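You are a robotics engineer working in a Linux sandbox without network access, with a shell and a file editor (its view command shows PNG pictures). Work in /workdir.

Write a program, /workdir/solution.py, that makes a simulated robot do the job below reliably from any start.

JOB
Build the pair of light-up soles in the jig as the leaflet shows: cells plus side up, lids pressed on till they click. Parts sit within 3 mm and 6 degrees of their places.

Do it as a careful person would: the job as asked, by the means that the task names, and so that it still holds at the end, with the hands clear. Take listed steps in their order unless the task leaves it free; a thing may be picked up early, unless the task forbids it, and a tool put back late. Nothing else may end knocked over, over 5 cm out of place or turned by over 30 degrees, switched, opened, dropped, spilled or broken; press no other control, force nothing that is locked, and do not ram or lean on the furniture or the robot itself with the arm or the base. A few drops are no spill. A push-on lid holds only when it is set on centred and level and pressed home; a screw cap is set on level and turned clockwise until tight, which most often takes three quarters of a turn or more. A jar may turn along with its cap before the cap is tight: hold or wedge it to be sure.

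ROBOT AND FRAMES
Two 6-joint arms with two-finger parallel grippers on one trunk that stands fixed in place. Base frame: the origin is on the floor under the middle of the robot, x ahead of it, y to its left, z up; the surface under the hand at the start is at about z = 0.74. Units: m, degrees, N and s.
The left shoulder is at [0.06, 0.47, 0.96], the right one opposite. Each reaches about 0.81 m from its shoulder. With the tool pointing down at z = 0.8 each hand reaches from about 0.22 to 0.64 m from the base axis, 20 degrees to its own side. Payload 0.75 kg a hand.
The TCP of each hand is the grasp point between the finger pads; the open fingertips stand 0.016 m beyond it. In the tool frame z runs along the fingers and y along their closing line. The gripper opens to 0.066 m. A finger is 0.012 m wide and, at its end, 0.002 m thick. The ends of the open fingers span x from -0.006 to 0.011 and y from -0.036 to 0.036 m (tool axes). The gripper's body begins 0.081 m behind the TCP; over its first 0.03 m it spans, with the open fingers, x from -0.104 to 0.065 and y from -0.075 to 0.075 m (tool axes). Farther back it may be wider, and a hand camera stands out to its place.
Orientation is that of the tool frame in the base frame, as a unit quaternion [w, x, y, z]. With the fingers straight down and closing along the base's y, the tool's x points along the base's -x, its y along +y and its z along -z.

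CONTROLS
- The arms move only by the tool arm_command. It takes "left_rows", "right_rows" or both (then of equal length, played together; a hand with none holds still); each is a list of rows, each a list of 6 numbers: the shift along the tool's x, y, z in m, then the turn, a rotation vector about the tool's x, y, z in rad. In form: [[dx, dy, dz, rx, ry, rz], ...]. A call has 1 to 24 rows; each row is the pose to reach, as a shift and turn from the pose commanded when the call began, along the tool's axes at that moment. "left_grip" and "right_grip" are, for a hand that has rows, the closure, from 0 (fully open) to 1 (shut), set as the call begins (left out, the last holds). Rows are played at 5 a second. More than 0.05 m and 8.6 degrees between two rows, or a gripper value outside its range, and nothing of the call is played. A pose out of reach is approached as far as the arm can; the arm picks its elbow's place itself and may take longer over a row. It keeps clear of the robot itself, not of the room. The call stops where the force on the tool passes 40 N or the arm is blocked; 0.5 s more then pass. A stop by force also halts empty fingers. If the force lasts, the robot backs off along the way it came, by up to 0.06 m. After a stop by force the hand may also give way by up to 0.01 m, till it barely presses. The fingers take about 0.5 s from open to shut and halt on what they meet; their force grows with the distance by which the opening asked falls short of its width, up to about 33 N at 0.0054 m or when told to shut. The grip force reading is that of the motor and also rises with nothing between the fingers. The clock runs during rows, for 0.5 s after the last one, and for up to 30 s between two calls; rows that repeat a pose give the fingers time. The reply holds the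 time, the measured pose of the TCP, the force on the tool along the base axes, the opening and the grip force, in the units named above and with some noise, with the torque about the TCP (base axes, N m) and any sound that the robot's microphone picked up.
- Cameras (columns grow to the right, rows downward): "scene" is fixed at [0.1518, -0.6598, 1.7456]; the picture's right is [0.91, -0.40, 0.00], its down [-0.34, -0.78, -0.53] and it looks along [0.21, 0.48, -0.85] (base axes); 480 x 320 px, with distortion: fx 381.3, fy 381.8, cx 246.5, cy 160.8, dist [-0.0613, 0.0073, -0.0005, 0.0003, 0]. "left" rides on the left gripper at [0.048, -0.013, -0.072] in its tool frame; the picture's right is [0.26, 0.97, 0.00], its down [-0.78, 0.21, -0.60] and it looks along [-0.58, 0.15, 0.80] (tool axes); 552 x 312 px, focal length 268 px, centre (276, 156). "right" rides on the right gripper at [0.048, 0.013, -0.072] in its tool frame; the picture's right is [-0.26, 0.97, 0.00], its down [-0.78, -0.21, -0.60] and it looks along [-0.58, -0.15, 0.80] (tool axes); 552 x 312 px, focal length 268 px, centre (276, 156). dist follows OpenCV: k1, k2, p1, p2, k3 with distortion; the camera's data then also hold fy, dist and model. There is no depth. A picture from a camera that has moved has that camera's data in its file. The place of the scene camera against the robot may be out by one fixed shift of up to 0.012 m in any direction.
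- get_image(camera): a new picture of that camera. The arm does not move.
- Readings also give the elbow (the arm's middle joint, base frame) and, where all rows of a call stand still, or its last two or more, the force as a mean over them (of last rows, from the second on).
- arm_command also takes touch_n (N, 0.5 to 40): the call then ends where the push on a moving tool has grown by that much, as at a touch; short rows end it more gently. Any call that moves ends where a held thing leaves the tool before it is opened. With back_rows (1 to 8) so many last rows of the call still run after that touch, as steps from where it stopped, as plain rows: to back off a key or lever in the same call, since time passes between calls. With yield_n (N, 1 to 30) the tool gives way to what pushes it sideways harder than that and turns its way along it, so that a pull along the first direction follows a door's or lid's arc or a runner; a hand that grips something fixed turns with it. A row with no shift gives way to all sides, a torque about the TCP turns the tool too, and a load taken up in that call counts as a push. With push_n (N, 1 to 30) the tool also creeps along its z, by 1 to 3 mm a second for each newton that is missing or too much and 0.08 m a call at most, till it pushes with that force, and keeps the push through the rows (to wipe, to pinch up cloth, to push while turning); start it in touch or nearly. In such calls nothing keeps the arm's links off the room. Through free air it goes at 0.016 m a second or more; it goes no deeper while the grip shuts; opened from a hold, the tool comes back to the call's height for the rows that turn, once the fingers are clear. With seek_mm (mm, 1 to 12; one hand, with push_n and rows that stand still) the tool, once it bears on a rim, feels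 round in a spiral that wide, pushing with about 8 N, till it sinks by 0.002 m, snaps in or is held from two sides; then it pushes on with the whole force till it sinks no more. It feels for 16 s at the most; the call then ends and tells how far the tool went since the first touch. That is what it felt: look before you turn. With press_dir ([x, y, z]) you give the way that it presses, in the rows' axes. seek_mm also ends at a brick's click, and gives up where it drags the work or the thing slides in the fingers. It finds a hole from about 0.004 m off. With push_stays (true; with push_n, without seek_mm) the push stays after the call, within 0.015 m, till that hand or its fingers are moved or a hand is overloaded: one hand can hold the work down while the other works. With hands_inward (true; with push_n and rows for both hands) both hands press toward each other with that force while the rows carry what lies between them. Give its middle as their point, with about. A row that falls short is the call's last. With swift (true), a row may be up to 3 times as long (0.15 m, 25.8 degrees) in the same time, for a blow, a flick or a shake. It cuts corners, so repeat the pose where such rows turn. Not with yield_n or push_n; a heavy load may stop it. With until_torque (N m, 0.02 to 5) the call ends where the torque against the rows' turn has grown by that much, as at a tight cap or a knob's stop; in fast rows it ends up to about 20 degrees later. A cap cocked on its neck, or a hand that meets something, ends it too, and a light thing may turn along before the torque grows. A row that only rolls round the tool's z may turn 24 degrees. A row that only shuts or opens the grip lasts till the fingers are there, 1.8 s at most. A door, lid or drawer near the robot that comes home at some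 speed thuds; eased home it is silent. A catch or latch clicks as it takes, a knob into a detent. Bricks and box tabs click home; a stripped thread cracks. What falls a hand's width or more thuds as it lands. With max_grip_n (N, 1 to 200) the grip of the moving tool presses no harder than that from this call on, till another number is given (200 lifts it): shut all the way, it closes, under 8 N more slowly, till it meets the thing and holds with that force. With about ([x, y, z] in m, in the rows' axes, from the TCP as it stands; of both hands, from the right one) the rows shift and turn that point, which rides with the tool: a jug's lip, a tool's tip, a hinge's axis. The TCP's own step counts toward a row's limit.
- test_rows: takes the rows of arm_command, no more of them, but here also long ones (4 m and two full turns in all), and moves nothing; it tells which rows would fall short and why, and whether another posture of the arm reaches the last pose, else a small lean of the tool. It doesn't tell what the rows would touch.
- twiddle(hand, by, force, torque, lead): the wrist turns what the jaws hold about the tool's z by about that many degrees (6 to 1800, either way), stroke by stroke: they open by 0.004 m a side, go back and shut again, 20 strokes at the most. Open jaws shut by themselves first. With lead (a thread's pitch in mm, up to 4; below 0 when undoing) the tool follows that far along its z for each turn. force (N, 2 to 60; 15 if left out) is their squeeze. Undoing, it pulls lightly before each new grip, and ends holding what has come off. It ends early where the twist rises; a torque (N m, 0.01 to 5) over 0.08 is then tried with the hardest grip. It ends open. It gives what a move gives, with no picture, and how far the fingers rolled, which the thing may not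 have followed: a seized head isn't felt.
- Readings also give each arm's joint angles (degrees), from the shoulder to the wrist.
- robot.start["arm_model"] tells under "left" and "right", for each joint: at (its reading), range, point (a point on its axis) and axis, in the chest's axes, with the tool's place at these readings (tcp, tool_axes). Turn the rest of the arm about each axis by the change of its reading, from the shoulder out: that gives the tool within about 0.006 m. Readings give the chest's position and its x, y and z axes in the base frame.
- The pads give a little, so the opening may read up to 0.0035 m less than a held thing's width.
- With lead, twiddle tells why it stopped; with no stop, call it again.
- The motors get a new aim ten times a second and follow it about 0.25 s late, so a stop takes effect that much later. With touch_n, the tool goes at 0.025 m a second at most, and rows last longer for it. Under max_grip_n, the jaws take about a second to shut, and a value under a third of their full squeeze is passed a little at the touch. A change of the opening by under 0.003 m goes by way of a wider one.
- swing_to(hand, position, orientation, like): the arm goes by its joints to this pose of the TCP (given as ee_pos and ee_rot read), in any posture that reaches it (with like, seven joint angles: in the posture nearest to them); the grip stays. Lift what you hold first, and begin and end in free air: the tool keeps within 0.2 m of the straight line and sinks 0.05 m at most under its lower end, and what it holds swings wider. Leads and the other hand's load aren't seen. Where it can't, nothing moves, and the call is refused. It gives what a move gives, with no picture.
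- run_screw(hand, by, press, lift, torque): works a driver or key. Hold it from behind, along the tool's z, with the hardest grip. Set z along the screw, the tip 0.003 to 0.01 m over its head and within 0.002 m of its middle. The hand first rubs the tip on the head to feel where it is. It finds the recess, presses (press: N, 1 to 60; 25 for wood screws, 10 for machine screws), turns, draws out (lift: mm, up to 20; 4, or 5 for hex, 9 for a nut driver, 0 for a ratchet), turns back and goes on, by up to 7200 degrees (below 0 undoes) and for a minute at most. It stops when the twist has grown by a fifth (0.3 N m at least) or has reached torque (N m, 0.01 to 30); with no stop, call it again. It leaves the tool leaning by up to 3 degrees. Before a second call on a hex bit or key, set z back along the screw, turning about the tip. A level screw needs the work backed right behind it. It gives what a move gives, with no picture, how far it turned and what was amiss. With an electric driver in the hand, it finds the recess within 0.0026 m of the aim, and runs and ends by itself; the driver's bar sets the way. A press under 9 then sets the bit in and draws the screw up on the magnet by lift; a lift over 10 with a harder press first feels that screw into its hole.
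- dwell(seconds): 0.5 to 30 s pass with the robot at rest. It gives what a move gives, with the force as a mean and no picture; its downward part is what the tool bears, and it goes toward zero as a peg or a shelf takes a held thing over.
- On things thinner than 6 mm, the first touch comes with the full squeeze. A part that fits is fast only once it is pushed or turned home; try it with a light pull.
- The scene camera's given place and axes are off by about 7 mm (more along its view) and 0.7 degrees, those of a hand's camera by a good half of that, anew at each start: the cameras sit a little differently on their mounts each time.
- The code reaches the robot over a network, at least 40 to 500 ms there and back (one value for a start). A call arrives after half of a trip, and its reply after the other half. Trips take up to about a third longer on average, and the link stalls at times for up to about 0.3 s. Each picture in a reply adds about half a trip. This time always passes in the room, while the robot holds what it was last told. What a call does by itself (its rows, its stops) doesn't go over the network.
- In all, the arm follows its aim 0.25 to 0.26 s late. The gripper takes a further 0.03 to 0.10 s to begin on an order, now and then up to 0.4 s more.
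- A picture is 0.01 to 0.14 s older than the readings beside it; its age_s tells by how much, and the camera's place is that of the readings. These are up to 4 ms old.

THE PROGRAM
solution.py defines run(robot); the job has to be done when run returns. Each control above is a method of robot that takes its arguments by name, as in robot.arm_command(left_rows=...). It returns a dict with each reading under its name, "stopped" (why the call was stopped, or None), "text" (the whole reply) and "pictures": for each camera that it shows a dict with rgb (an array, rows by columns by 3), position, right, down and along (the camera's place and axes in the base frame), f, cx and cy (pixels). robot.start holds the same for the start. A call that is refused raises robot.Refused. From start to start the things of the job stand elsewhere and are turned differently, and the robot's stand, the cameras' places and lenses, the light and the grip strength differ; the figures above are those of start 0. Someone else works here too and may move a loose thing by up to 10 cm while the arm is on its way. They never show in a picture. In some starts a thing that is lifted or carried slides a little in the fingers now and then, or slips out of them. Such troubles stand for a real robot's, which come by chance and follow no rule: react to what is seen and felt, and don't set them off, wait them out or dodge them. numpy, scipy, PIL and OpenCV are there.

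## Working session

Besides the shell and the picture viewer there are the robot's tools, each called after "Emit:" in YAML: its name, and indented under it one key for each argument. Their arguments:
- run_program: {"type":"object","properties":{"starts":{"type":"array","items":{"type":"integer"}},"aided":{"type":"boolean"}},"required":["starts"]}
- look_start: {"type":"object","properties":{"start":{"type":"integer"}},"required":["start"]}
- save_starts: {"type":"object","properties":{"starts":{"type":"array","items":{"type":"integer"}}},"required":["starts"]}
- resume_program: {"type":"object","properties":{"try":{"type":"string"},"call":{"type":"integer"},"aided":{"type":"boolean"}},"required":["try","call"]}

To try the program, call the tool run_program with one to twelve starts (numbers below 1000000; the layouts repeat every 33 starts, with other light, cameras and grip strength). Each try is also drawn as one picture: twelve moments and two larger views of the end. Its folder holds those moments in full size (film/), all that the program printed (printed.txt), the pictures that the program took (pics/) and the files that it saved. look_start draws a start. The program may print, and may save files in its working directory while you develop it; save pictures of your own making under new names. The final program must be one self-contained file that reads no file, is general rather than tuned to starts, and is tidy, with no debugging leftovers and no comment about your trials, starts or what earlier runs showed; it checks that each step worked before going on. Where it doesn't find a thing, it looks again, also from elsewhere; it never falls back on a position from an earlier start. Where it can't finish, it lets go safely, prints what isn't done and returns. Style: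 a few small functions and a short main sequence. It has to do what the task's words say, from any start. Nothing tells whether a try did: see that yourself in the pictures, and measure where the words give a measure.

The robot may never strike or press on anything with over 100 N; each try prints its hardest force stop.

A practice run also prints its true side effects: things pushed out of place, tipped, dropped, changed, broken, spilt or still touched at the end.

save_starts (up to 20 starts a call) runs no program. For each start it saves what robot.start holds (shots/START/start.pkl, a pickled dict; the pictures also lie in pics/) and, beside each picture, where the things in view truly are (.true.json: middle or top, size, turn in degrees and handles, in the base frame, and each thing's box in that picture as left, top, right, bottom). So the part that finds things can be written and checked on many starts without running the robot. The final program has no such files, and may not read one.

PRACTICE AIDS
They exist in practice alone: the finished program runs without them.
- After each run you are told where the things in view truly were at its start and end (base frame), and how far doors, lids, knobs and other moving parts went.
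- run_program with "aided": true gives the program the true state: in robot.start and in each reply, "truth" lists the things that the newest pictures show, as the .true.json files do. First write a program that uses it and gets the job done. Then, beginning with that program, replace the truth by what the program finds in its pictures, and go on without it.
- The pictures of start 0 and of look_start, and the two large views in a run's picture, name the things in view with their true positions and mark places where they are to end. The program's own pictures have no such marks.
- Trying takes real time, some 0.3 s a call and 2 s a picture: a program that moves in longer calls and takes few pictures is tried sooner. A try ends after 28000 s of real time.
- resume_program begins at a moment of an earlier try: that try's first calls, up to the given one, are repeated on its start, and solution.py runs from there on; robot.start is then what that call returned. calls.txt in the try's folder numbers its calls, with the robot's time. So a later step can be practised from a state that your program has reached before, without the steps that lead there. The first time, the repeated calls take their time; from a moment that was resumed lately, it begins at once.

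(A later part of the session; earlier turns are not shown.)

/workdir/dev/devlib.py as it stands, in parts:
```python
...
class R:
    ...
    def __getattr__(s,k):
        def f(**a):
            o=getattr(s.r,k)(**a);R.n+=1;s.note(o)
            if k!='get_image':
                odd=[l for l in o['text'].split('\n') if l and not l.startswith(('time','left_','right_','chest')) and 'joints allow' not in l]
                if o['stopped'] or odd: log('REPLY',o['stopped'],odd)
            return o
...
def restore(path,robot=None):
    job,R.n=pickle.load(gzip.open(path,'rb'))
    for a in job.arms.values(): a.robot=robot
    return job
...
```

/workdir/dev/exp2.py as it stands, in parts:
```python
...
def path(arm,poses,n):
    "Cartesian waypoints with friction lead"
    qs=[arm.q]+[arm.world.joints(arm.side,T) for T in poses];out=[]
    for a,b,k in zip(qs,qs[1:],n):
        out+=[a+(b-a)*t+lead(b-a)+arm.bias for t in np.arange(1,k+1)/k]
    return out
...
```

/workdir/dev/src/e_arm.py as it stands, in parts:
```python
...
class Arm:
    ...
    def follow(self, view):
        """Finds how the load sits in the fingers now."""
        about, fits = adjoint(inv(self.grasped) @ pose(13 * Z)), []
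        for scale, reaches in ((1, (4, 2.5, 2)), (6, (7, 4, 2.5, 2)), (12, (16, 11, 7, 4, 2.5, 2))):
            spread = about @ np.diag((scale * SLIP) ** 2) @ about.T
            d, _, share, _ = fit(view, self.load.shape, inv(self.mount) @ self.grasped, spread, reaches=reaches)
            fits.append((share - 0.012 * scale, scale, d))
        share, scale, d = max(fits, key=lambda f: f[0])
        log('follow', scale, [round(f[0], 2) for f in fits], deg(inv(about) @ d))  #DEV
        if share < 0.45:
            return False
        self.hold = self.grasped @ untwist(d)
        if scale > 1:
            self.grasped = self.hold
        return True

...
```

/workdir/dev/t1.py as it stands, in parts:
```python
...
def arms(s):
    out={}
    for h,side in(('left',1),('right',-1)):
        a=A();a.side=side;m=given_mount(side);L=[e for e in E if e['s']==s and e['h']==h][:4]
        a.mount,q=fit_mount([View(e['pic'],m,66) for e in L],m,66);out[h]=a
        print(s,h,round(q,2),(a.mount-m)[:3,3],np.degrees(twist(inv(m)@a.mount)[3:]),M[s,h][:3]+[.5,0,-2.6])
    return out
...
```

```bash
cd /workdir; grep -E "TRIAL|AFTER|LEG|REPLY|width" runs/015_start1/log.txt | sed 's/  */ /g' | cut -c1-260; echo; grep -E "TRIAL|AFTER|LEG|REPLY|width" runs/015_start12/log.txt | sed 's/  */ /g'| cut -c1-260; tail -12 runs/015_start12/log.txt| sed 's/  */ /g'
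```

```text
[42 69] LEG outsole 1 1 True 62.26 6.00
[51 90] width 61.70 62.26 <410 322 z0-14 yaw-90 tilt0>
[59 101] TRIAL outsole peck no hi 3.6 depth 5.0 lift 0.2 [ 0.8 1.2 3. 0.3 -0.2 -0.1] <436 177 z10-26 yaw-90 tilt0> t3
[66 114] TRIAL outsole wiggle OK hi 0.9 depth 5.0 lift 0.2 [ 0.3 0.7 0.5 0.1 -0.3 0.1] <435 177 z8-23 yaw-90 tilt0> t8
[76 131] TRIAL outsole tilt OK hi 1.1 depth 5.0 lift 0.2 [ 0.5 -0.4 1. 0.1 0.1 -0.3] <435 177 z9-23 yaw-90 tilt0> t12
[82 148] REPLY stopped in row 3 (left hand): it sank and bears again, or is held from two sides; the commanded pose is now the measured one ['the left tool went since the first touch: [0.0011, 0.0004, -0.0029]', 'stopped in row 3 (left hand): it sank and bears
[83 148] TRIAL outsole seek OK hi 1.2 depth 5.0 lift 0.2 [ 0.7 0.7 0.6 -0.3 0.2 -0.1] <436 177 z8-23 yaw-90 tilt0> t11
[86 151] AFTER outsole True [-0. 0.6 0. -0. -0. -0.3] <436 177 z8-22 yaw-90 tilt0> [436.8 174.9 747.8]
[86 151] LEG outsole -1 1 True 62.26 12.00
[101 178] width 61.50 62.26 <426 -50 z0-14 yaw-93 tilt0>
[109 189] TRIAL outsole peck no hi 5.7 depth 5.0 lift 0.5 [ 4.6 3.6 5. 0.3 -0.6 -0.3] <439 68 z12-28 yaw-90 tilt1> t3
[116 202] TRIAL outsole wiggle no hi 3.4 depth 5.0 lift 0.4 [ 0.7 1.1 1.8 0.9 0.1 -0. ] <436 72 z8-26 yaw-90 tilt1> t8
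[126 219] TRIAL outsole tilt OK hi 1.7 depth 5.0 lift 0.4 [ 0.9 -0.3 1. -0.4 -0.1 0.3] <435 72 z9-24 yaw-90 tilt0> t12
[132 246] REPLY None ['the left tool went since the first touch: [-0.0002, 0.0021, 0.0009]']
[133 246] TRIAL outsole seek no hi 6.8 depth 5.0 lift 0.4 [ 0.5 1.2 3.3 1.9 -2. -1.1] <436 72 z7-30 yaw-91 tilt3> t21
[138 253] REPLY stopped in row 7 (left hand): the force on the tool passed its limit at 41 N (the readings are from after the stop); the commanded pose is now the measured one ['stops so far: 1, the hardest at 41 N', 'stopped in row 7 (left hand): the force on
[139 253] TRIAL outsole peck no hi 5.6 depth 5.0 lift 0.0 [ -0.2 -22.5 4.7 -0.5 0.5 0.6] <412 73 z13-27 yaw-89 tilt0> t2
[140 256] REPLY None ['stops so far: 1, the hardest at 41 N']
[142 259] REPLY None ['stops so far: 1, the hardest at 41 N']
[144 262] REPLY None ['stops so far: 1, the hardest at 41 N']
[145 267] REPLY None ['stops so far: 1, the hardest at 41 N']
[146 267] TRIAL outsole wiggle OK hi 2.7 depth 5.0 lift 0.3 [1. 1.4 1.3 0.8 0.2 0.4] <436 72 z8-25 yaw-90 tilt1> t8
[147 269] REPLY None ['stops so far: 1, the hardest at 41 N']
[148 271] REPLY None ['stops so far: 1, the hardest at 41 N']
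[149 271] AFTER outsole True [ 1. 1.3 0.3 0.1 -0.1 0.3] <436 72 z8-25 yaw-90 tilt1> [435.5 70.8 747.7]
[149 271] LEG midsole 1 -1 False 55.58 6.00
[150 275] REPLY None ['stops so far: 1, the hardest at 41 N']
[151 278] REPLY None ['stops so far: 1, the hardest at 41 N']
[152 279] REPLY None ['stops so far: 1, the hardest at 41 N']
[153 282] REPLY None ['stops so far: 1, the hardest at 41 N']
[154 285] REPLY None ['stops so far: 1, the hardest at 41 N']
[155 286] REPLY None ['stops so far: 1, the hardest at 41 N']
[157 289] REPLY None ['stops so far: 1, the hardest at 41 N']
[159 292] REPLY None ['stops so far: 1, the hardest at 41 N']
[160 294] REPLY None ['stops so far: 1, the hardest at 41 N']
[161 294] width 55.40 55.58 <463 -188 z0-18 yaw-89 tilt0>
[162 296] REPLY None ['stops so far: 1, the hardest at 41 N']
[164 299] REPLY None ['stops so far: 1, the hardest at 41 N']
[166 302] REPLY None ['stops so far: 1, the hardest at 41 N']
[168 305] REPLY None ['stops so far: 1, the hardest at 41 N']
[170 307] REPLY None ['stops so far: 1, the hardest at 41 N']
[171 309] REPLY None ['stops so far: 1, the hardest at 41 N']
[171 309] LEG midsole 1 1 True 55.58 6.00
[172 312] REPLY None ['stops so far: 1, the hardest at 41 N']
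[173 314] REPLY None ['stops so far: 1, the hardest at 41 N']
[174 317] REPLY None ['stops so far: 1, the hardest at 41 N']
[175 320] REPLY None ['stops so far: 1, the hardest at 41 N']
[176 322] REPLY None ['stops so far: 1, the hardest at 41 N']
[178 326] REPLY None ['stops so far: 1, the hardest at 41 N']
[180 329] REPLY None ['stops so far: 1, the hardest at 41 N']
[181 331] REPLY None ['stops so far: 1, the hardest at 41 N']
[182 331] width 55.90 55.58 <345 -87 z0-18 yaw-140 tilt0>
[183 333] REPLY None ['stops so far: 1, the hardest at 41 N']
[185 336] REPLY None ['stops so far: 1, the hardest at 41 N']
[187 339] REPLY None ['stops so far: 1, the hardest at 41 N']
[189 343] REPLY None ['stops so far: 1, the hardest at 41 N']
[190 343] TRIAL midsole peck no hi 9.7 depth 9.8 lift 0.0 [ 2.4 0.9 8.9 -0.4 -0.5 -0.2] <436 175 z21-40 yaw-90 tilt1> t4
[191 345] REPLY None ['stops so far: 1, the hardest at 41 N']
[193 348] REPLY None ['stops so far: 1, the hardest at 41 N']
[195 351] REPLY None ['stops so far: 1, the hardest at 41 N']
[196 356] REPLY None ['stops so far: 1, the hardest at 41 N']
[197 356] TRIAL midsole wiggle OK hi -0.1 depth 9.8 lift 0.0 [ 0.3 0.9 -0.7 -0.3 -0.1 0.2] <436 177 z12-30 yaw-90 tilt0> t8
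[198 358] REPLY None ['stops so far: 1, the hardest at 41 N']
[200 362] REPLY None ['stops so far: 1, the hardest at 41 N']
[202 364] REPLY None ['stops so far: 1, the hardest at 41 N']
[203 366] REPLY None ['stops so far: 1, the hardest at 41 N']
[205 369] REPLY None ['stops so far: 1, the hardest at 41 N']
[206 374] REPLY None ['stops so far: 1, the hardest at 41 N']
[207 374] TRIAL midsole tilt OK hi 3.0 depth 9.8 lift 0.0 [ 1. -0.8 0.7 -1.4 -0.2 0.1] <435 176 z12-33 yaw-90 tilt1> t12
[208 376] REPLY None ['stops so far: 1, the hardest at 41 N']
[210 379] REPLY None ['stops so far: 1, the hardest at 41 N']
[212 382] REPLY None ['stops so far: 1, the hardest at 41 N']
[213 400] REPLY None ['the left tool went since the first touch: [-0.0029, 0.0017, -0.0037]', 'stops so far: 1, the hardest at 41 N']
[214 400] TRIAL midsole seek OK hi 3.4 depth 9.8 lift 0.0 [ 0.1 -1.4 1.5 0.7 -2. 0.2] <434 177 z11-35 yaw-90 tilt2> t21
[215 401] REPLY None ['stops so far: 1, the hardest at 41 N']
[216 403] REPLY None ['stops so far: 1, the hardest at 41 N']
[217 403] AFTER midsole True [-0.3 -1.2 -0.2 -0.1 0. 0.3] <434 178 z12-30 yaw-90 tilt0> [437.3 175.1 751.9]
[217 403] LEG midsole -1 1 True 55.58 6.00
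[218 407] REPLY None ['stops so far: 1, the hardest at 41 N']
[219 410] REPLY None ['stops so far: 1, the hardest at 41 N']
[220 413] REPLY None ['stops so far: 1, the hardest at 41 N']
[221 416] REPLY None ['stops so far: 1, the hardest at 41 N']
[223 419] REPLY None ['stops so far: 1, the hardest at 41 N']
[225 422] REPLY None ['stops so far: 1, the hardest at 41 N']
[226 424] REPLY None ['stops so far: 1, the hardest at 41 N']
[228 427] REPLY None ['stops so far: 1, the hardest at 41 N']
[229 429] REPLY None ['stops so far: 1, the hardest at 41 N']
[231 432] REPLY None ['stops so far: 1, the hardest at 41 N']
[232 434] REPLY None ['stops so far: 1, the hardest at 41 N']
[234 437] REPLY None ['stops so far: 1, the hardest at 41 N']
[235 439] REPLY None ['stops so far: 1, the hardest at 41 N']
[237 442] REPLY None ['stops so far: 1, the hardest at 41 N']
[238 443] REPLY None ['stops so far: 1, the hardest at 41 N']
[239 445] REPLY None ['stops so far: 1, the hardest at 41 N']
[240 445] width 0.30 55.58 <629 570 z0-18 yaw77 tilt0>
[241 447] REPLY None ['stops so far: 1, the hardest at 41 N']
[242 449] REPLY None ['stops so far: 1, the hardest at 41 N']
[243 450] REPLY None ['stops so far: 1, the hardest at 41 N']
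[244 450] LEG midsole -1 1 True 55.58 6.00
[245 453] REPLY None ['stops so far: 1, the hardest at 41 N']
[247 456] REPLY None ['stops so far: 1, the hardest at 41 N']
[249 460] REPLY None ['stops so far: 1, the hardest at 41 N']
[250 461] REPLY None ['stops so far: 1, the hardest at 41 N']
[252 464] REPLY None ['stops so far: 1, the hardest at 41 N']
[253 466] REPLY None ['stops so far: 1, the hardest at 41 N']
[255 469] REPLY None ['stops so far: 1, the hardest at 41 N']
[256 471] REPLY None ['stops so far: 1, the hardest at 41 N']
[258 474] REPLY None ['stops so far: 1, the hardest at 41 N']
[259 476] REPLY None ['stops so far: 1, the hardest at 41 N']
[261 478] REPLY None ['stops so far: 1, the hardest at 41 N']
[262 480] REPLY None ['stops so far: 1, the hardest at 41 N']
[263 482] REPLY None ['stops so far: 1, the hardest at 41 N']
[264 482] width 0.00 55.58 <629 570 z0-18 yaw77 tilt0>
[265 484] REPLY None ['stops so far: 1, the hardest at 41 N']
[266 486] REPLY None ['stops so far: 1, the hardest at 41 N']
[267 487] REPLY None ['stops so far: 1, the hardest at 41 N']
[268 487] LEG midsole -1 1 True 55.58 6.00
[269 490] REPLY None ['stops so far: 1, the hardest at 41 N']
[271 493] REPLY None ['stops so far: 1, the hardest at 41 N']
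[273 497] REPLY None ['stops so far: 1, the hardest at 41 N']
[274 498] REPLY None ['stops so far: 1, the hardest at 41 N']
[276 502] REPLY None ['stops so far: 1, the hardest at 41 N']
[277 503] REPLY None ['stops so far: 1, the hardest at 41 N']
[279 506] REPLY None ['stops so far: 1, the hardest at 41 N']
[280 508] REPLY None ['stops so far: 1, the hardest at 41 N']
[282 511] REPLY None ['stops so far: 1, the hardest at 41 N']
[283 513] REPLY None ['stops so far: 1, the hardest at 41 N']
[285 516] REPLY None ['stops so far: 1, the hardest at 41 N']
[286 518] REPLY None ['stops so far: 1, the hardest at 41 N']
[287 520] REPLY None ['stops so far: 1, the hardest at 41 N']
[288 520] width 0.20 55.58 <629 570 z0-18 yaw77 tilt0>
[289 522] REPLY None ['stops so far: 1, the hardest at 41 N']
[290 524] REPLY None ['stops so far: 1, the hardest at 41 N']
[291 525] REPLY None ['stops so far: 1, the hardest at 41 N']
[292 525] LEG midsole -1 1 True 55.58 6.00
[293 527] REPLY None ['stops so far: 1, the hardest at 41 N']
[295 531] REPLY None ['stops so far: 1, the hardest at 41 N']
[297 534] REPLY None ['stops so far: 1, the hardest at 41 N']
[298 536] REPLY None ['stops so far: 1, the hardest at 41 N']
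[300 539] REPLY None ['stops so far: 1, the hardest at 41 N']
[301 541] REPLY None ['stops so far: 1, the hardest at 41 N']
[303 544] REPLY None ['stops so far: 1, the hardest at 41 N']
[304 546] REPLY None ['stops so far: 1, the hardest at 41 N']
[306 548] REPLY None ['stops so far: 1, the hardest at 41 N']
[307 550] REPLY None ['stops so far: 1, the hardest at 41 N']
[309 553] REPLY None ['stops so far: 1, the hardest at 41 N']
[310 555] REPLY None ['stops so far: 1, the hardest at 41 N']
[311 556] REPLY None ['stops so far: 1, the hardest at 41 N']
[312 556] width 0.10 55.58 <629 570 z0-18 yaw77 tilt0>
[313 558] REPLY None ['stops so far: 1, the hardest at 41 N']
[314 560] REPLY None ['stops so far: 1, the hardest at 41 N']
[315 562] REPLY None ['stops so far: 1, the hardest at 41 N']
[316 562] LEG midsole -1 1 True 55.58 6.00
[317 564] REPLY None ['stops so far: 1, the hardest at 41 N']
[319 567] REPLY None ['stops so far: 1, the hardest at 41 N']
[321 571] REPLY None ['stops so far: 1, the hardest at 41 N']
[322 572] REPLY None ['stops so far: 1, the hardest at 41 N']
[324 575] REPLY None ['stops so far: 1, the hardest at 41 N']
[325 577] REPLY None ['stops so far: 1, the hardest at 41 N']
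[327 580] REPLY None ['stops so far: 1, the hardest at 41 N']
[328 582] REPLY None ['stops so far: 1, the hardest at 41 N']
[330 585] REPLY None ['stops so far: 1, the hardest at 41 N']
[331 587] REPLY None ['stops so far: 1, the hardest at 41 N']
[333 590] REPLY None ['stops so far: 1, the hardest at 41 N']
[334 592] REPLY None ['stops so far: 1, the hardest at 41 N']
[335 594] REPLY None ['stops so far: 1, the hardest at 41 N']
[336 594] width 0.00 55.58 <629 570 z0-18 yaw77 tilt0>
[337 595] REPLY None ['stops so far: 1, the hardest at 41 N']
[338 597] REPLY None ['stops so far: 1, the hardest at 41 N']
[339 599] REPLY None ['stops so far: 1, the hardest at 41 N']
[340 599] LEG midsole -1 1 True 55.58 6.00
[341 601] REPLY None ['stops so far: 1, the hardest at 41 N']
[343 605] REPLY None ['stops so far: 1, the hardest at 41 N']
[345 608] REPLY None ['stops so far: 1, the hardest at 41 N']
[346 610] REPLY None ['stops so far: 1, the hardest at 41 N']
[348 613] REPLY None ['stops so far: 1, the hardest at 41 N']
[349 614] REPLY None ['stops so far: 1, the hardest at 41 N']
[351 618] REPLY None ['stops so far: 1, the hardest at 41 N']
[352 619] REPLY None ['stops so far: 1, the hardest at 41 N']
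[354 622] REPLY None ['stops so far: 1, the hardest at 41 N']
[355 624] REPLY None ['stops so far: 1, the hardest at 41 N']
[357 627] REPLY None ['stops so far: 1, the hardest at 41 N']
[358 629] REPLY None ['stops so far: 1, the hardest at 41 N']
[359 630] REPLY None ['stops so far: 1, the hardest at 41 N']
[360 630] width 0.00 55.58 <629 570 z0-18 yaw77 tilt0>
[361 632] REPLY None ['stops so far: 1, the hardest at 41 N']
[362 634] REPLY None ['stops so far: 1, the hardest at 41 N']
[363 636] REPLY None ['stops so far: 1, the hardest at 41 N']
[364 636] LEG ball cushion 1 1 True 52.01 -0.00
[365 640] REPLY None ['stops so far: 1, the hardest at 41 N']
[366 643] REPLY None ['stops so far: 1, the hardest at 41 N']
[368 646] REPLY None ['stops so far: 1, the hardest at 41 N']
[370 649] REPLY None ['stops so far: 1, the hardest at 41 N']
[371 651] REPLY None ['stops so far: 1, the hardest at 41 N']
[373 654] REPLY None ['stops so far: 1, the hardest at 41 N']
[374 656] REPLY None ['stops so far: 1, the hardest at 41 N']
[375 656] width 50.90 52.01 <512 461 z0-9 yaw-90 tilt0>
[376 658] REPLY None ['stops so far: 1, the hardest at 41 N']
[378 661] REPLY None ['stops so far: 1, the hardest at 41 N']
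[380 665] REPLY None ['stops so far: 1, the hardest at 41 N']
[382 668] REPLY None ['stops so far: 1, the hardest at 41 N']
[383 668] TRIAL ball cushion peck OK hi 3.2 depth 5.6 lift 1.5 [-0.2 -0.6 1.8 -3.4 0.9 -0.6] <464 178 z24-37 yaw-90 tilt5> t3
[384 670] REPLY None ['stops so far: 1, the hardest at 41 N']
[386 673] REPLY None ['stops so far: 1, the hardest at 41 N']
[388 676] REPLY None ['stops so far: 1, the hardest at 41 N']
[389 681] REPLY None ['stops so far: 1, the hardest at 41 N']
[390 681] TRIAL ball cushion wiggle OK hi 3.3 depth 5.6 lift 1.8 [ 0.5 0.7 1.5 4.2 -1. -0. ] <467 176 z24-37 yaw-89 tilt5> t8
[391 683] REPLY None ['stops so far: 1, the hardest at 41 N']
[393 686] REPLY None ['stops so far: 1, the hardest at 41 N']
[395 688] REPLY None ['stops so far: 1, the hardest at 41 N']
[396 691] REPLY None ['stops so far: 1, the hardest at 41 N']
[398 694] REPLY None ['stops so far: 1, the hardest at 41 N']
[399 698] REPLY None ['stops so far: 1, the hardest at 41 N']
[400 698] TRIAL ball cushion tilt OK hi 2.4 depth 5.6 lift 2.0 [ 0. -0.2 1.9 1.4 -0.1 0.6] <465 177 z25-36 yaw-89 tilt2> t11
[401 700] REPLY None ['stops so far: 1, the hardest at 41 N']
[403 703] REPLY None ['stops so far: 1, the hardest at 41 N']
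[405 706] REPLY None ['stops so far: 1, the hardest at 41 N']
[406 724] REPLY None ['the left tool went since the first touch: [-0.0001, -0.0001, -0.0001]', 'stops so far: 1, the hardest at 41 N']
[407 724] TRIAL ball cushion seek OK hi 2.3 depth 5.6 lift 2.0 [ 0.6 0.2 2.2 -0.1 0.2 0.3] <465 177 z26-35 yaw-90 tilt0> t21
[408 725] REPLY None ['stops so far: 1, the hardest at 41 N']
[409 727] REPLY None ['stops so far: 1, the hardest at 41 N']
[410 727] AFTER ball cushion True [-0.2 0.3 0.1 0. -0. -0.1] <465 178 z24-33 yaw-90 tilt0> [466.7 175.5 764.1]

[42 68] LEG outsole 1 1 True 62.26 6.00
[52 94] width 61.40 62.26 <532 260 z0-14 yaw92 tilt0>
[62 111] TRIAL outsole peck no hi 3.1 depth 5.0 lift 0.0 [ 0.6 0.6 2.4 0.4 -0.1 -0. ] <485 127 z10-25 yaw-90 tilt0> t3
[69 125] TRIAL outsole wiggle OK hi -0.0 depth 5.0 lift 0.0 [ 0.3 0.3 -0.1 -0. -0.1 -0.4] <485 127 z8-22 yaw-90 tilt0> t8
[79 141] TRIAL outsole tilt OK hi 0.8 depth 5.0 lift 0.0 [-0.2 -0.5 0.7 0.1 0.1 -0.2] <484 127 z8-23 yaw-90 tilt0> t11
[85 167] REPLY None ['the left tool went since the first touch: [-0.0008, 0.0002, 0.0005]']
[86 167] TRIAL outsole seek OK hi 1.9 depth 5.0 lift 0.0 [ 0.4 -0.4 0.7 0.1 -1.6 -0.4] <484 127 z8-24 yaw-90 tilt1> t21
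[89 171] AFTER outsole True [-0.3 -0.2 0. -0. -0.1 -0. ] <485 127 z8-22 yaw-90 tilt0> [486.3 128.2 747.7]
[89 171] LEG outsole -1 -1 True 61.22 12.00
[99 190] width 60.20 61.22 <506 -98 z0-14 yaw-91 tilt0>
[107 201] TRIAL outsole peck no hi 4.6 depth 5.0 lift 0.0 [-1.4 -0.5 3.7 -0.4 0.6 -0.9] <485 24 z10-27 yaw-91 tilt1> t3
[114 214] TRIAL outsole wiggle OK hi 0.5 depth 5.0 lift 0.0 [-0. -0.2 0.5 0. 0.1 -0. ] <485 23 z8-23 yaw-90 tilt0> t8
[124 231] TRIAL outsole tilt OK hi 2.5 depth 5.0 lift 0.0 [ 0. -0.9 2.4 -0. 0.3 -0.3] <484 23 z10-25 yaw-90 tilt1> t11
[130 252] REPLY stopped in row 3 (right hand): the force on the tool passed its limit at 40 N (the readings are from after the stop); the commanded pose is now the measured one ['the right tool went since the first touch: [0.0012, -0.0018, -0.0038]', 'stops so
[131 252] TRIAL outsole seek OK hi 1.6 depth 5.0 lift 0.0 [-0.6 0. 1.4 0. 0.3 -0.1] <485 23 z8-25 yaw-90 tilt1> t16
[132 254] REPLY None ['stops so far: 1, the hardest at 40 N']
[133 256] REPLY None ['stops so far: 1, the hardest at 40 N']
[134 256] AFTER outsole True [-0.4 0.1 -0.1 0. -0. 0.2] <485 23 z8-22 yaw-90 tilt0> [486.6 23.7 747.9]
[134 256] LEG midsole 1 -1 True 8.76 42.00
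[135 262] REPLY None ['stops so far: 1, the hardest at 40 N']
[137 266] REPLY None ['stops so far: 1, the hardest at 40 N']
[139 269] REPLY None ['stops so far: 1, the hardest at 40 N']
[140 270] REPLY None ['stops so far: 1, the hardest at 40 N']
[141 270] width 9.70 8.76 <457 -204 z0-18 yaw-96 tilt0>
[142 272] REPLY None ['stops so far: 1, the hardest at 40 N']
[144 275] REPLY None ['stops so far: 1, the hardest at 40 N']
[145 279] REPLY None ['stops so far: 1, the hardest at 40 N']
[147 282] REPLY None ['stops so far: 1, the hardest at 40 N']
[149 286] REPLY None ['stops so far: 1, the hardest at 40 N']
[150 286] TRIAL midsole peck no hi 10.9 depth 9.8 lift 0.0 [-4.5 -0.5 9.9 -0.5 -0.7 0.6] <484 132 z22-41 yaw-89 tilt1> t4
[151 288] REPLY None ['stops so far: 1, the hardest at 40 N']
[153 291] REPLY None ['stops so far: 1, the hardest at 40 N']
[155 294] REPLY None ['stops so far: 1, the hardest at 40 N']
[156 299] REPLY None ['stops so far: 1, the hardest at 40 N']
[157 299] TRIAL midsole wiggle no hi 10.9 depth 9.8 lift 0.0 [-8.1 0.7 9.4 -0.9 -0.4 1.2] <485 136 z22-40 yaw-88 tilt0> t8
[158 301] REPLY None ['stops so far: 1, the hardest at 40 N']
[160 303] REPLY stopped in row 4 (right hand): the held thing left the tool; the commanded pose is now the measured one ['stops so far: 1, the hardest at 40 N', 'stopped in row 4 (right hand): the held thing left the tool; the commanded pose is now the measure
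[154 291] pic 154 jig:1.00/32/0 outsole:0.99/50/0
[155 294] REPLY None ['stops so far: 1, the hardest at 40 N']
[156 299] REPLY None ['stops so far: 1, the hardest at 40 N']
[157 299] follow 1 [np.float64(0.9), np.float64(0.86), np.float64(0.79)] [-0.2 0. -0.2 1.7 -2.2 -1.1]
[157 299] TRIAL midsole wiggle no hi 10.9 depth 9.8 lift 0.0 [-8.1 0.7 9.4 -0.9 -0.4 1.2] <485 136 z22-40 yaw-88 tilt0> t8
[157 299] pic 157 jig:0.99/28/0 outsole:0.99/38/0
[158 301] REPLY None ['stops so far: 1, the hardest at 40 N']
[159 301] follow 1 [np.float64(0.89), np.float64(0.86), np.float64(0.78)] [-0.2 0.1 -0.2 1.9 -1.8 -1.5]
[159 301] pic 159 jig:1.00/30/0 outsole:0.98/54/0
[160 303] REPLY stopped in row 4 (right hand): the held thing left the tool; the commanded pose is now the measured one ['stops so far: 1, the hardest at 40 N', 'stopped in row 4 (right hand): the held thing left the tool; the commanded pose is now the measured one']
[160 303] glide [397.3 141.7 811.7] err [-0.1 3. 9.1 -0.5 0.7 0.7]
[161 303] follow 12 [np.float64(0.07), np.float64(0.04), np.float64(0.14)] [ -4.4 -1.1 -1.4 2.6 -14.9 -3.4]
```

```bash
cd /workdir && sed -i "s/and 'joints allow' not in l\]/and 'joints allow' not in l and not l.startswith('stop')]/" dev/devlib.py; sed -i 's/\[round(f\[0\], 2) for f in fits\]/np.array([100 * f[0] for f in fits])/' dev/src/e_arm.py; for r in 015_start1 015_start12; do grep -E "glide|travel|LEG|miss" runs/$r/log.txt | sed 's/  */ /g' | awk -F'[][ ]' '$2>43 && $2<150' | cut -c1-110 | sed 's/\[[0-9. -]*\] err//' ; done; python3 - <<'EOF'
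import sys;sys.path.insert(0,'/workdir/dev')
from devlib import *
for r in('015_start1','015_start12'):
  for n in('outsole1','outsole-1'):
    j=restore(f'runs/{r}/{n}.pkl.gz');print(r,n,[(np.degrees(a.bias)*10,np.degrees(a.q)) for a in j.arms.values()][:1],np.degrees(j.world.errors[:6]))
EOF
```

```text
[44 79] travel right  [-1.9 3. -0. 1.2 -0.2 -0.1]
[45 81] travel left  [ 0.1 -4.1 1.2 -0.7 -0.2 0.4]
[47 85] glide  [-0.8 -2.4 -0.5 -0.6 -0.1 -0.7]
[49 88] glide  [-0.4 -0.5 -1.1 0.1 0.1 0.4]
[49 88] miss [ 0.3 -0.5 1.1] -1.10
[54 94] travel left  [-1.4 -0.9 0.1 0.3 0.2 0.7]
[56 98] glide  [-0.1 -0.1 -0. 0.2 0.1 0.8]
[58 101] glide  [ 0.8 -0.4 4.2 -0.2 -0.3 -0. ]
[62 106] glide  [ 1.2 -0.9 0.6 -0.3 -0.4 -0.4]
[69 120] glide  [-0.4 1.4 -1. 0.1 0.2 -0.1]
[72 124] glide  [ 0.8 1.5 0.4 -0. -0.1 0.3]
[74 127] glide  [-0.2 1.9 -0.6 0.3 0.3 0. ]
[79 137] glide  [-0.4 -0.7 0.5 0.2 0.2 -0. ]
[81 140] glide  [-0.5 -0.4 -0.4 0.2 0.2 -0.4]
[86 151] LEG outsole -1 1 True 62.26 12.00
[89 160] travel left  [ 3.6 4.3 1.1 0.8 -0.9 0.3]
[91 163] glide  [ 3.1 2.3 -1.4 0.1 -0.6 0.1]
[93 166] glide  [ 0.7 2. -1.9 0.4 -0.1 0.2]
[93 166] miss [ 0.1 -2.2 2. ] -1.89
[96 171] glide  [ 1.9 0.4 -2.1 0.3 -0.1 0.1]
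[96 171] miss [ 1.4 -0.7 2.5] -2.12
[99 176] glide  [ 1.2 -0.1 0.4 0.3 -0.1 0.3]
[99 176] miss [ 1.2 -0.1 -0.1] 0.37
[104 182] travel left  [-1.3 -0.2 2.2 -0.2 -0.4 -0.3]
[106 186] glide  [-1.7 -0.7 1.9 -0.5 -0.4 -0.4]
[108 189] glide  [ 2.5 -3.3 6.3 -0.5 -0.5 -0.2]
[112 194] glide  [ 0.6 0.2 0.1 -0.1 -0.1 0.2]
[119 208] glide  [-1.6 -1.3 0.3 -0. 0.2 0.2]
[122 212] glide  [ 2.6 1.2 0.9 0.5 -0.2 0.2]
[124 215] glide  [ 2. 1.8 -0.5 0.4 -0.1 0.1]
[129 225] glide  [-0.2 -0.4 0.6 -0.2 0.1 0.2]
[131 228] glide  [ 0.2 -0.3 1.4 -0.3 -0.2 0.1]
[136 251] glide  [-23.6 2.4 -17.1 1.7 3.3 0.1]
[138 253] glide  [-22.3 0.7 5.9 1.7 3.1 0.8]
[142 259] glide  [ 4.6 -3.4 7.7 -1. -0.6 -0.4]
[149 271] LEG midsole 1 -1 False 55.58 6.00
[44 80] travel right  [-1.6 4.9 1.6 1.1 -0.4 -0.1]
[46 86] travel left  [-2.1 0.7 -1.9 -0.1 0.6 -0.2]
[48 90] glide  [-0.7 -1.2 -2. -0.2 0.3 0. ]
[50 93] glide  [ 0.2 -0.6 -0.1 -0.2 -0. -0.3]
[50 93] miss [0.2 0.7 0.1] -0.12
[57 104] travel left  [-0. 1. 2.2 0. 0.4 0.5]
[59 108] glide  [ 1.1 2.2 -1.6 0.3 -0.2 0.1]
[61 111] glide  [-0.4 -0.3 3.6 -0.1 0.1 0. ]
[65 116] glide  [-0.5 -1.4 2. -0.1 0.2 0.4]
[72 130] glide  [-0.7 -1. 0.2 -0.3 0.2 -0. ]
[75 134] glide  [-0.1 0.1 -0.2 -0.1 -0. 0.2]
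[77 137] glide  [ 0.6 -0.3 1.5 -0.2 -0.4 -0.2]
[82 146] glide  [-1. -0.7 0.9 -0.1 0.2 -0.1]
[84 150] glide  [-0.8 -0.1 -1.1 0.1 0.1 -0.2]
[89 171] LEG outsole -1 -1 True 61.22 12.00
[90 175] travel left  [-3.9 2.4 2.5 1.8 1.2 -0.5]
[93 182] travel right  [ 0.3 0.7 -0.1 -0. -0.2 0.2]
[95 185] glide  [ 1. 1.3 -0.2 -0.1 -0.1 0.3]
[97 189] glide  [-1. -0.3 -1. 0.2 0.1 -0. ]
[97 189] miss [-1.2 0.2 0.8] -0.98
[102 195] travel right  [-1.1 -0.9 -2.7 -0.3 0.7 -0.3]
[104 198] glide  [ 1.2 -3.1 -9.4 -1.1 0. -0.4]
[106 201] glide  [-0.3 1.4 5. 0.8 0.4 -0.9]
[110 206] glide  [0.6 0.9 4.4 0.4 0. 0. ]
[117 220] glide  [-1.6 0.5 1.5 0. 0.1 0.2]
[120 224] glide  [ 0.8 1.6 4.9 0.6 -0.3 -0.2]
[122 227] glide  [-0.8 -1.8 -0.6 -0.2 0.2 -0.3]
[127 236] glide  [ 0.6 0.2 0.4 0. -0.3 0.2]
[129 239] glide  [-1. 0.6 -0.6 0.3 0.3 -0.1]
[134 256] LEG midsole 1 -1 True 8.76 42.00
[135 262] travel right  [-5. -1.6 5.6 0.7 0.1 0.2]
[137 266] glide  [-2.4 0. 3.9 1. -0.4 0.4]
[139 269] glide  [-0.2 1. 0.7 0. -0. -0.1]
[139 269] miss [ 0.8 -0.9 -0.2] 0.72
[145 279] travel right  [-6. 3.6 -2.1 0.5 1.1 1.5]
[147 282] glide  [-2.3 3.5 1.1 0.8 0.6 1.4]
[149 286] glide  [ 0.1 3.8 6. 0.4 -0.1 0.5]
015_start1 outsole1 [(array([ 1. , -1.6, -0.1,  4.2,  1.4, -2. ]), array([-36.9,  33.7,  86.4,  -7.2,  66.9, -39.9]))] [-1.2  0.2 -0.3  2.6 -0.7  1.7]
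015_start1 outsole-1 [(array([ 2.5, -0.7, -8.6, -1.4,  5.1,  4.4]), array([-48.6,  43.9,  66.3,  -2.3,  72.5, 131.4]))] [-1.2  0.2 -0.1  2.6 -0.8  1.7]
015_start12 outsole1 [(array([-0.3, -1.7,  0.1,  4.2,  0.9, -1.3]), array([-39.2,  45. ,  68.5,  -6. ,  71.8, -36.9]))] [-0.6 -0.1  0.3  2.3 -0.5 -2.1]
015_start12 outsole-1 [(array([-0.3, -1.7,  0.1,  4.2,  0.9, -1.3]), array([ -0.1, -12.7, 129. ,  -0.5,  65.1,   1.2]))] [-0.6 -0.1  0.3  2.3 -0.5 -2.2]
```

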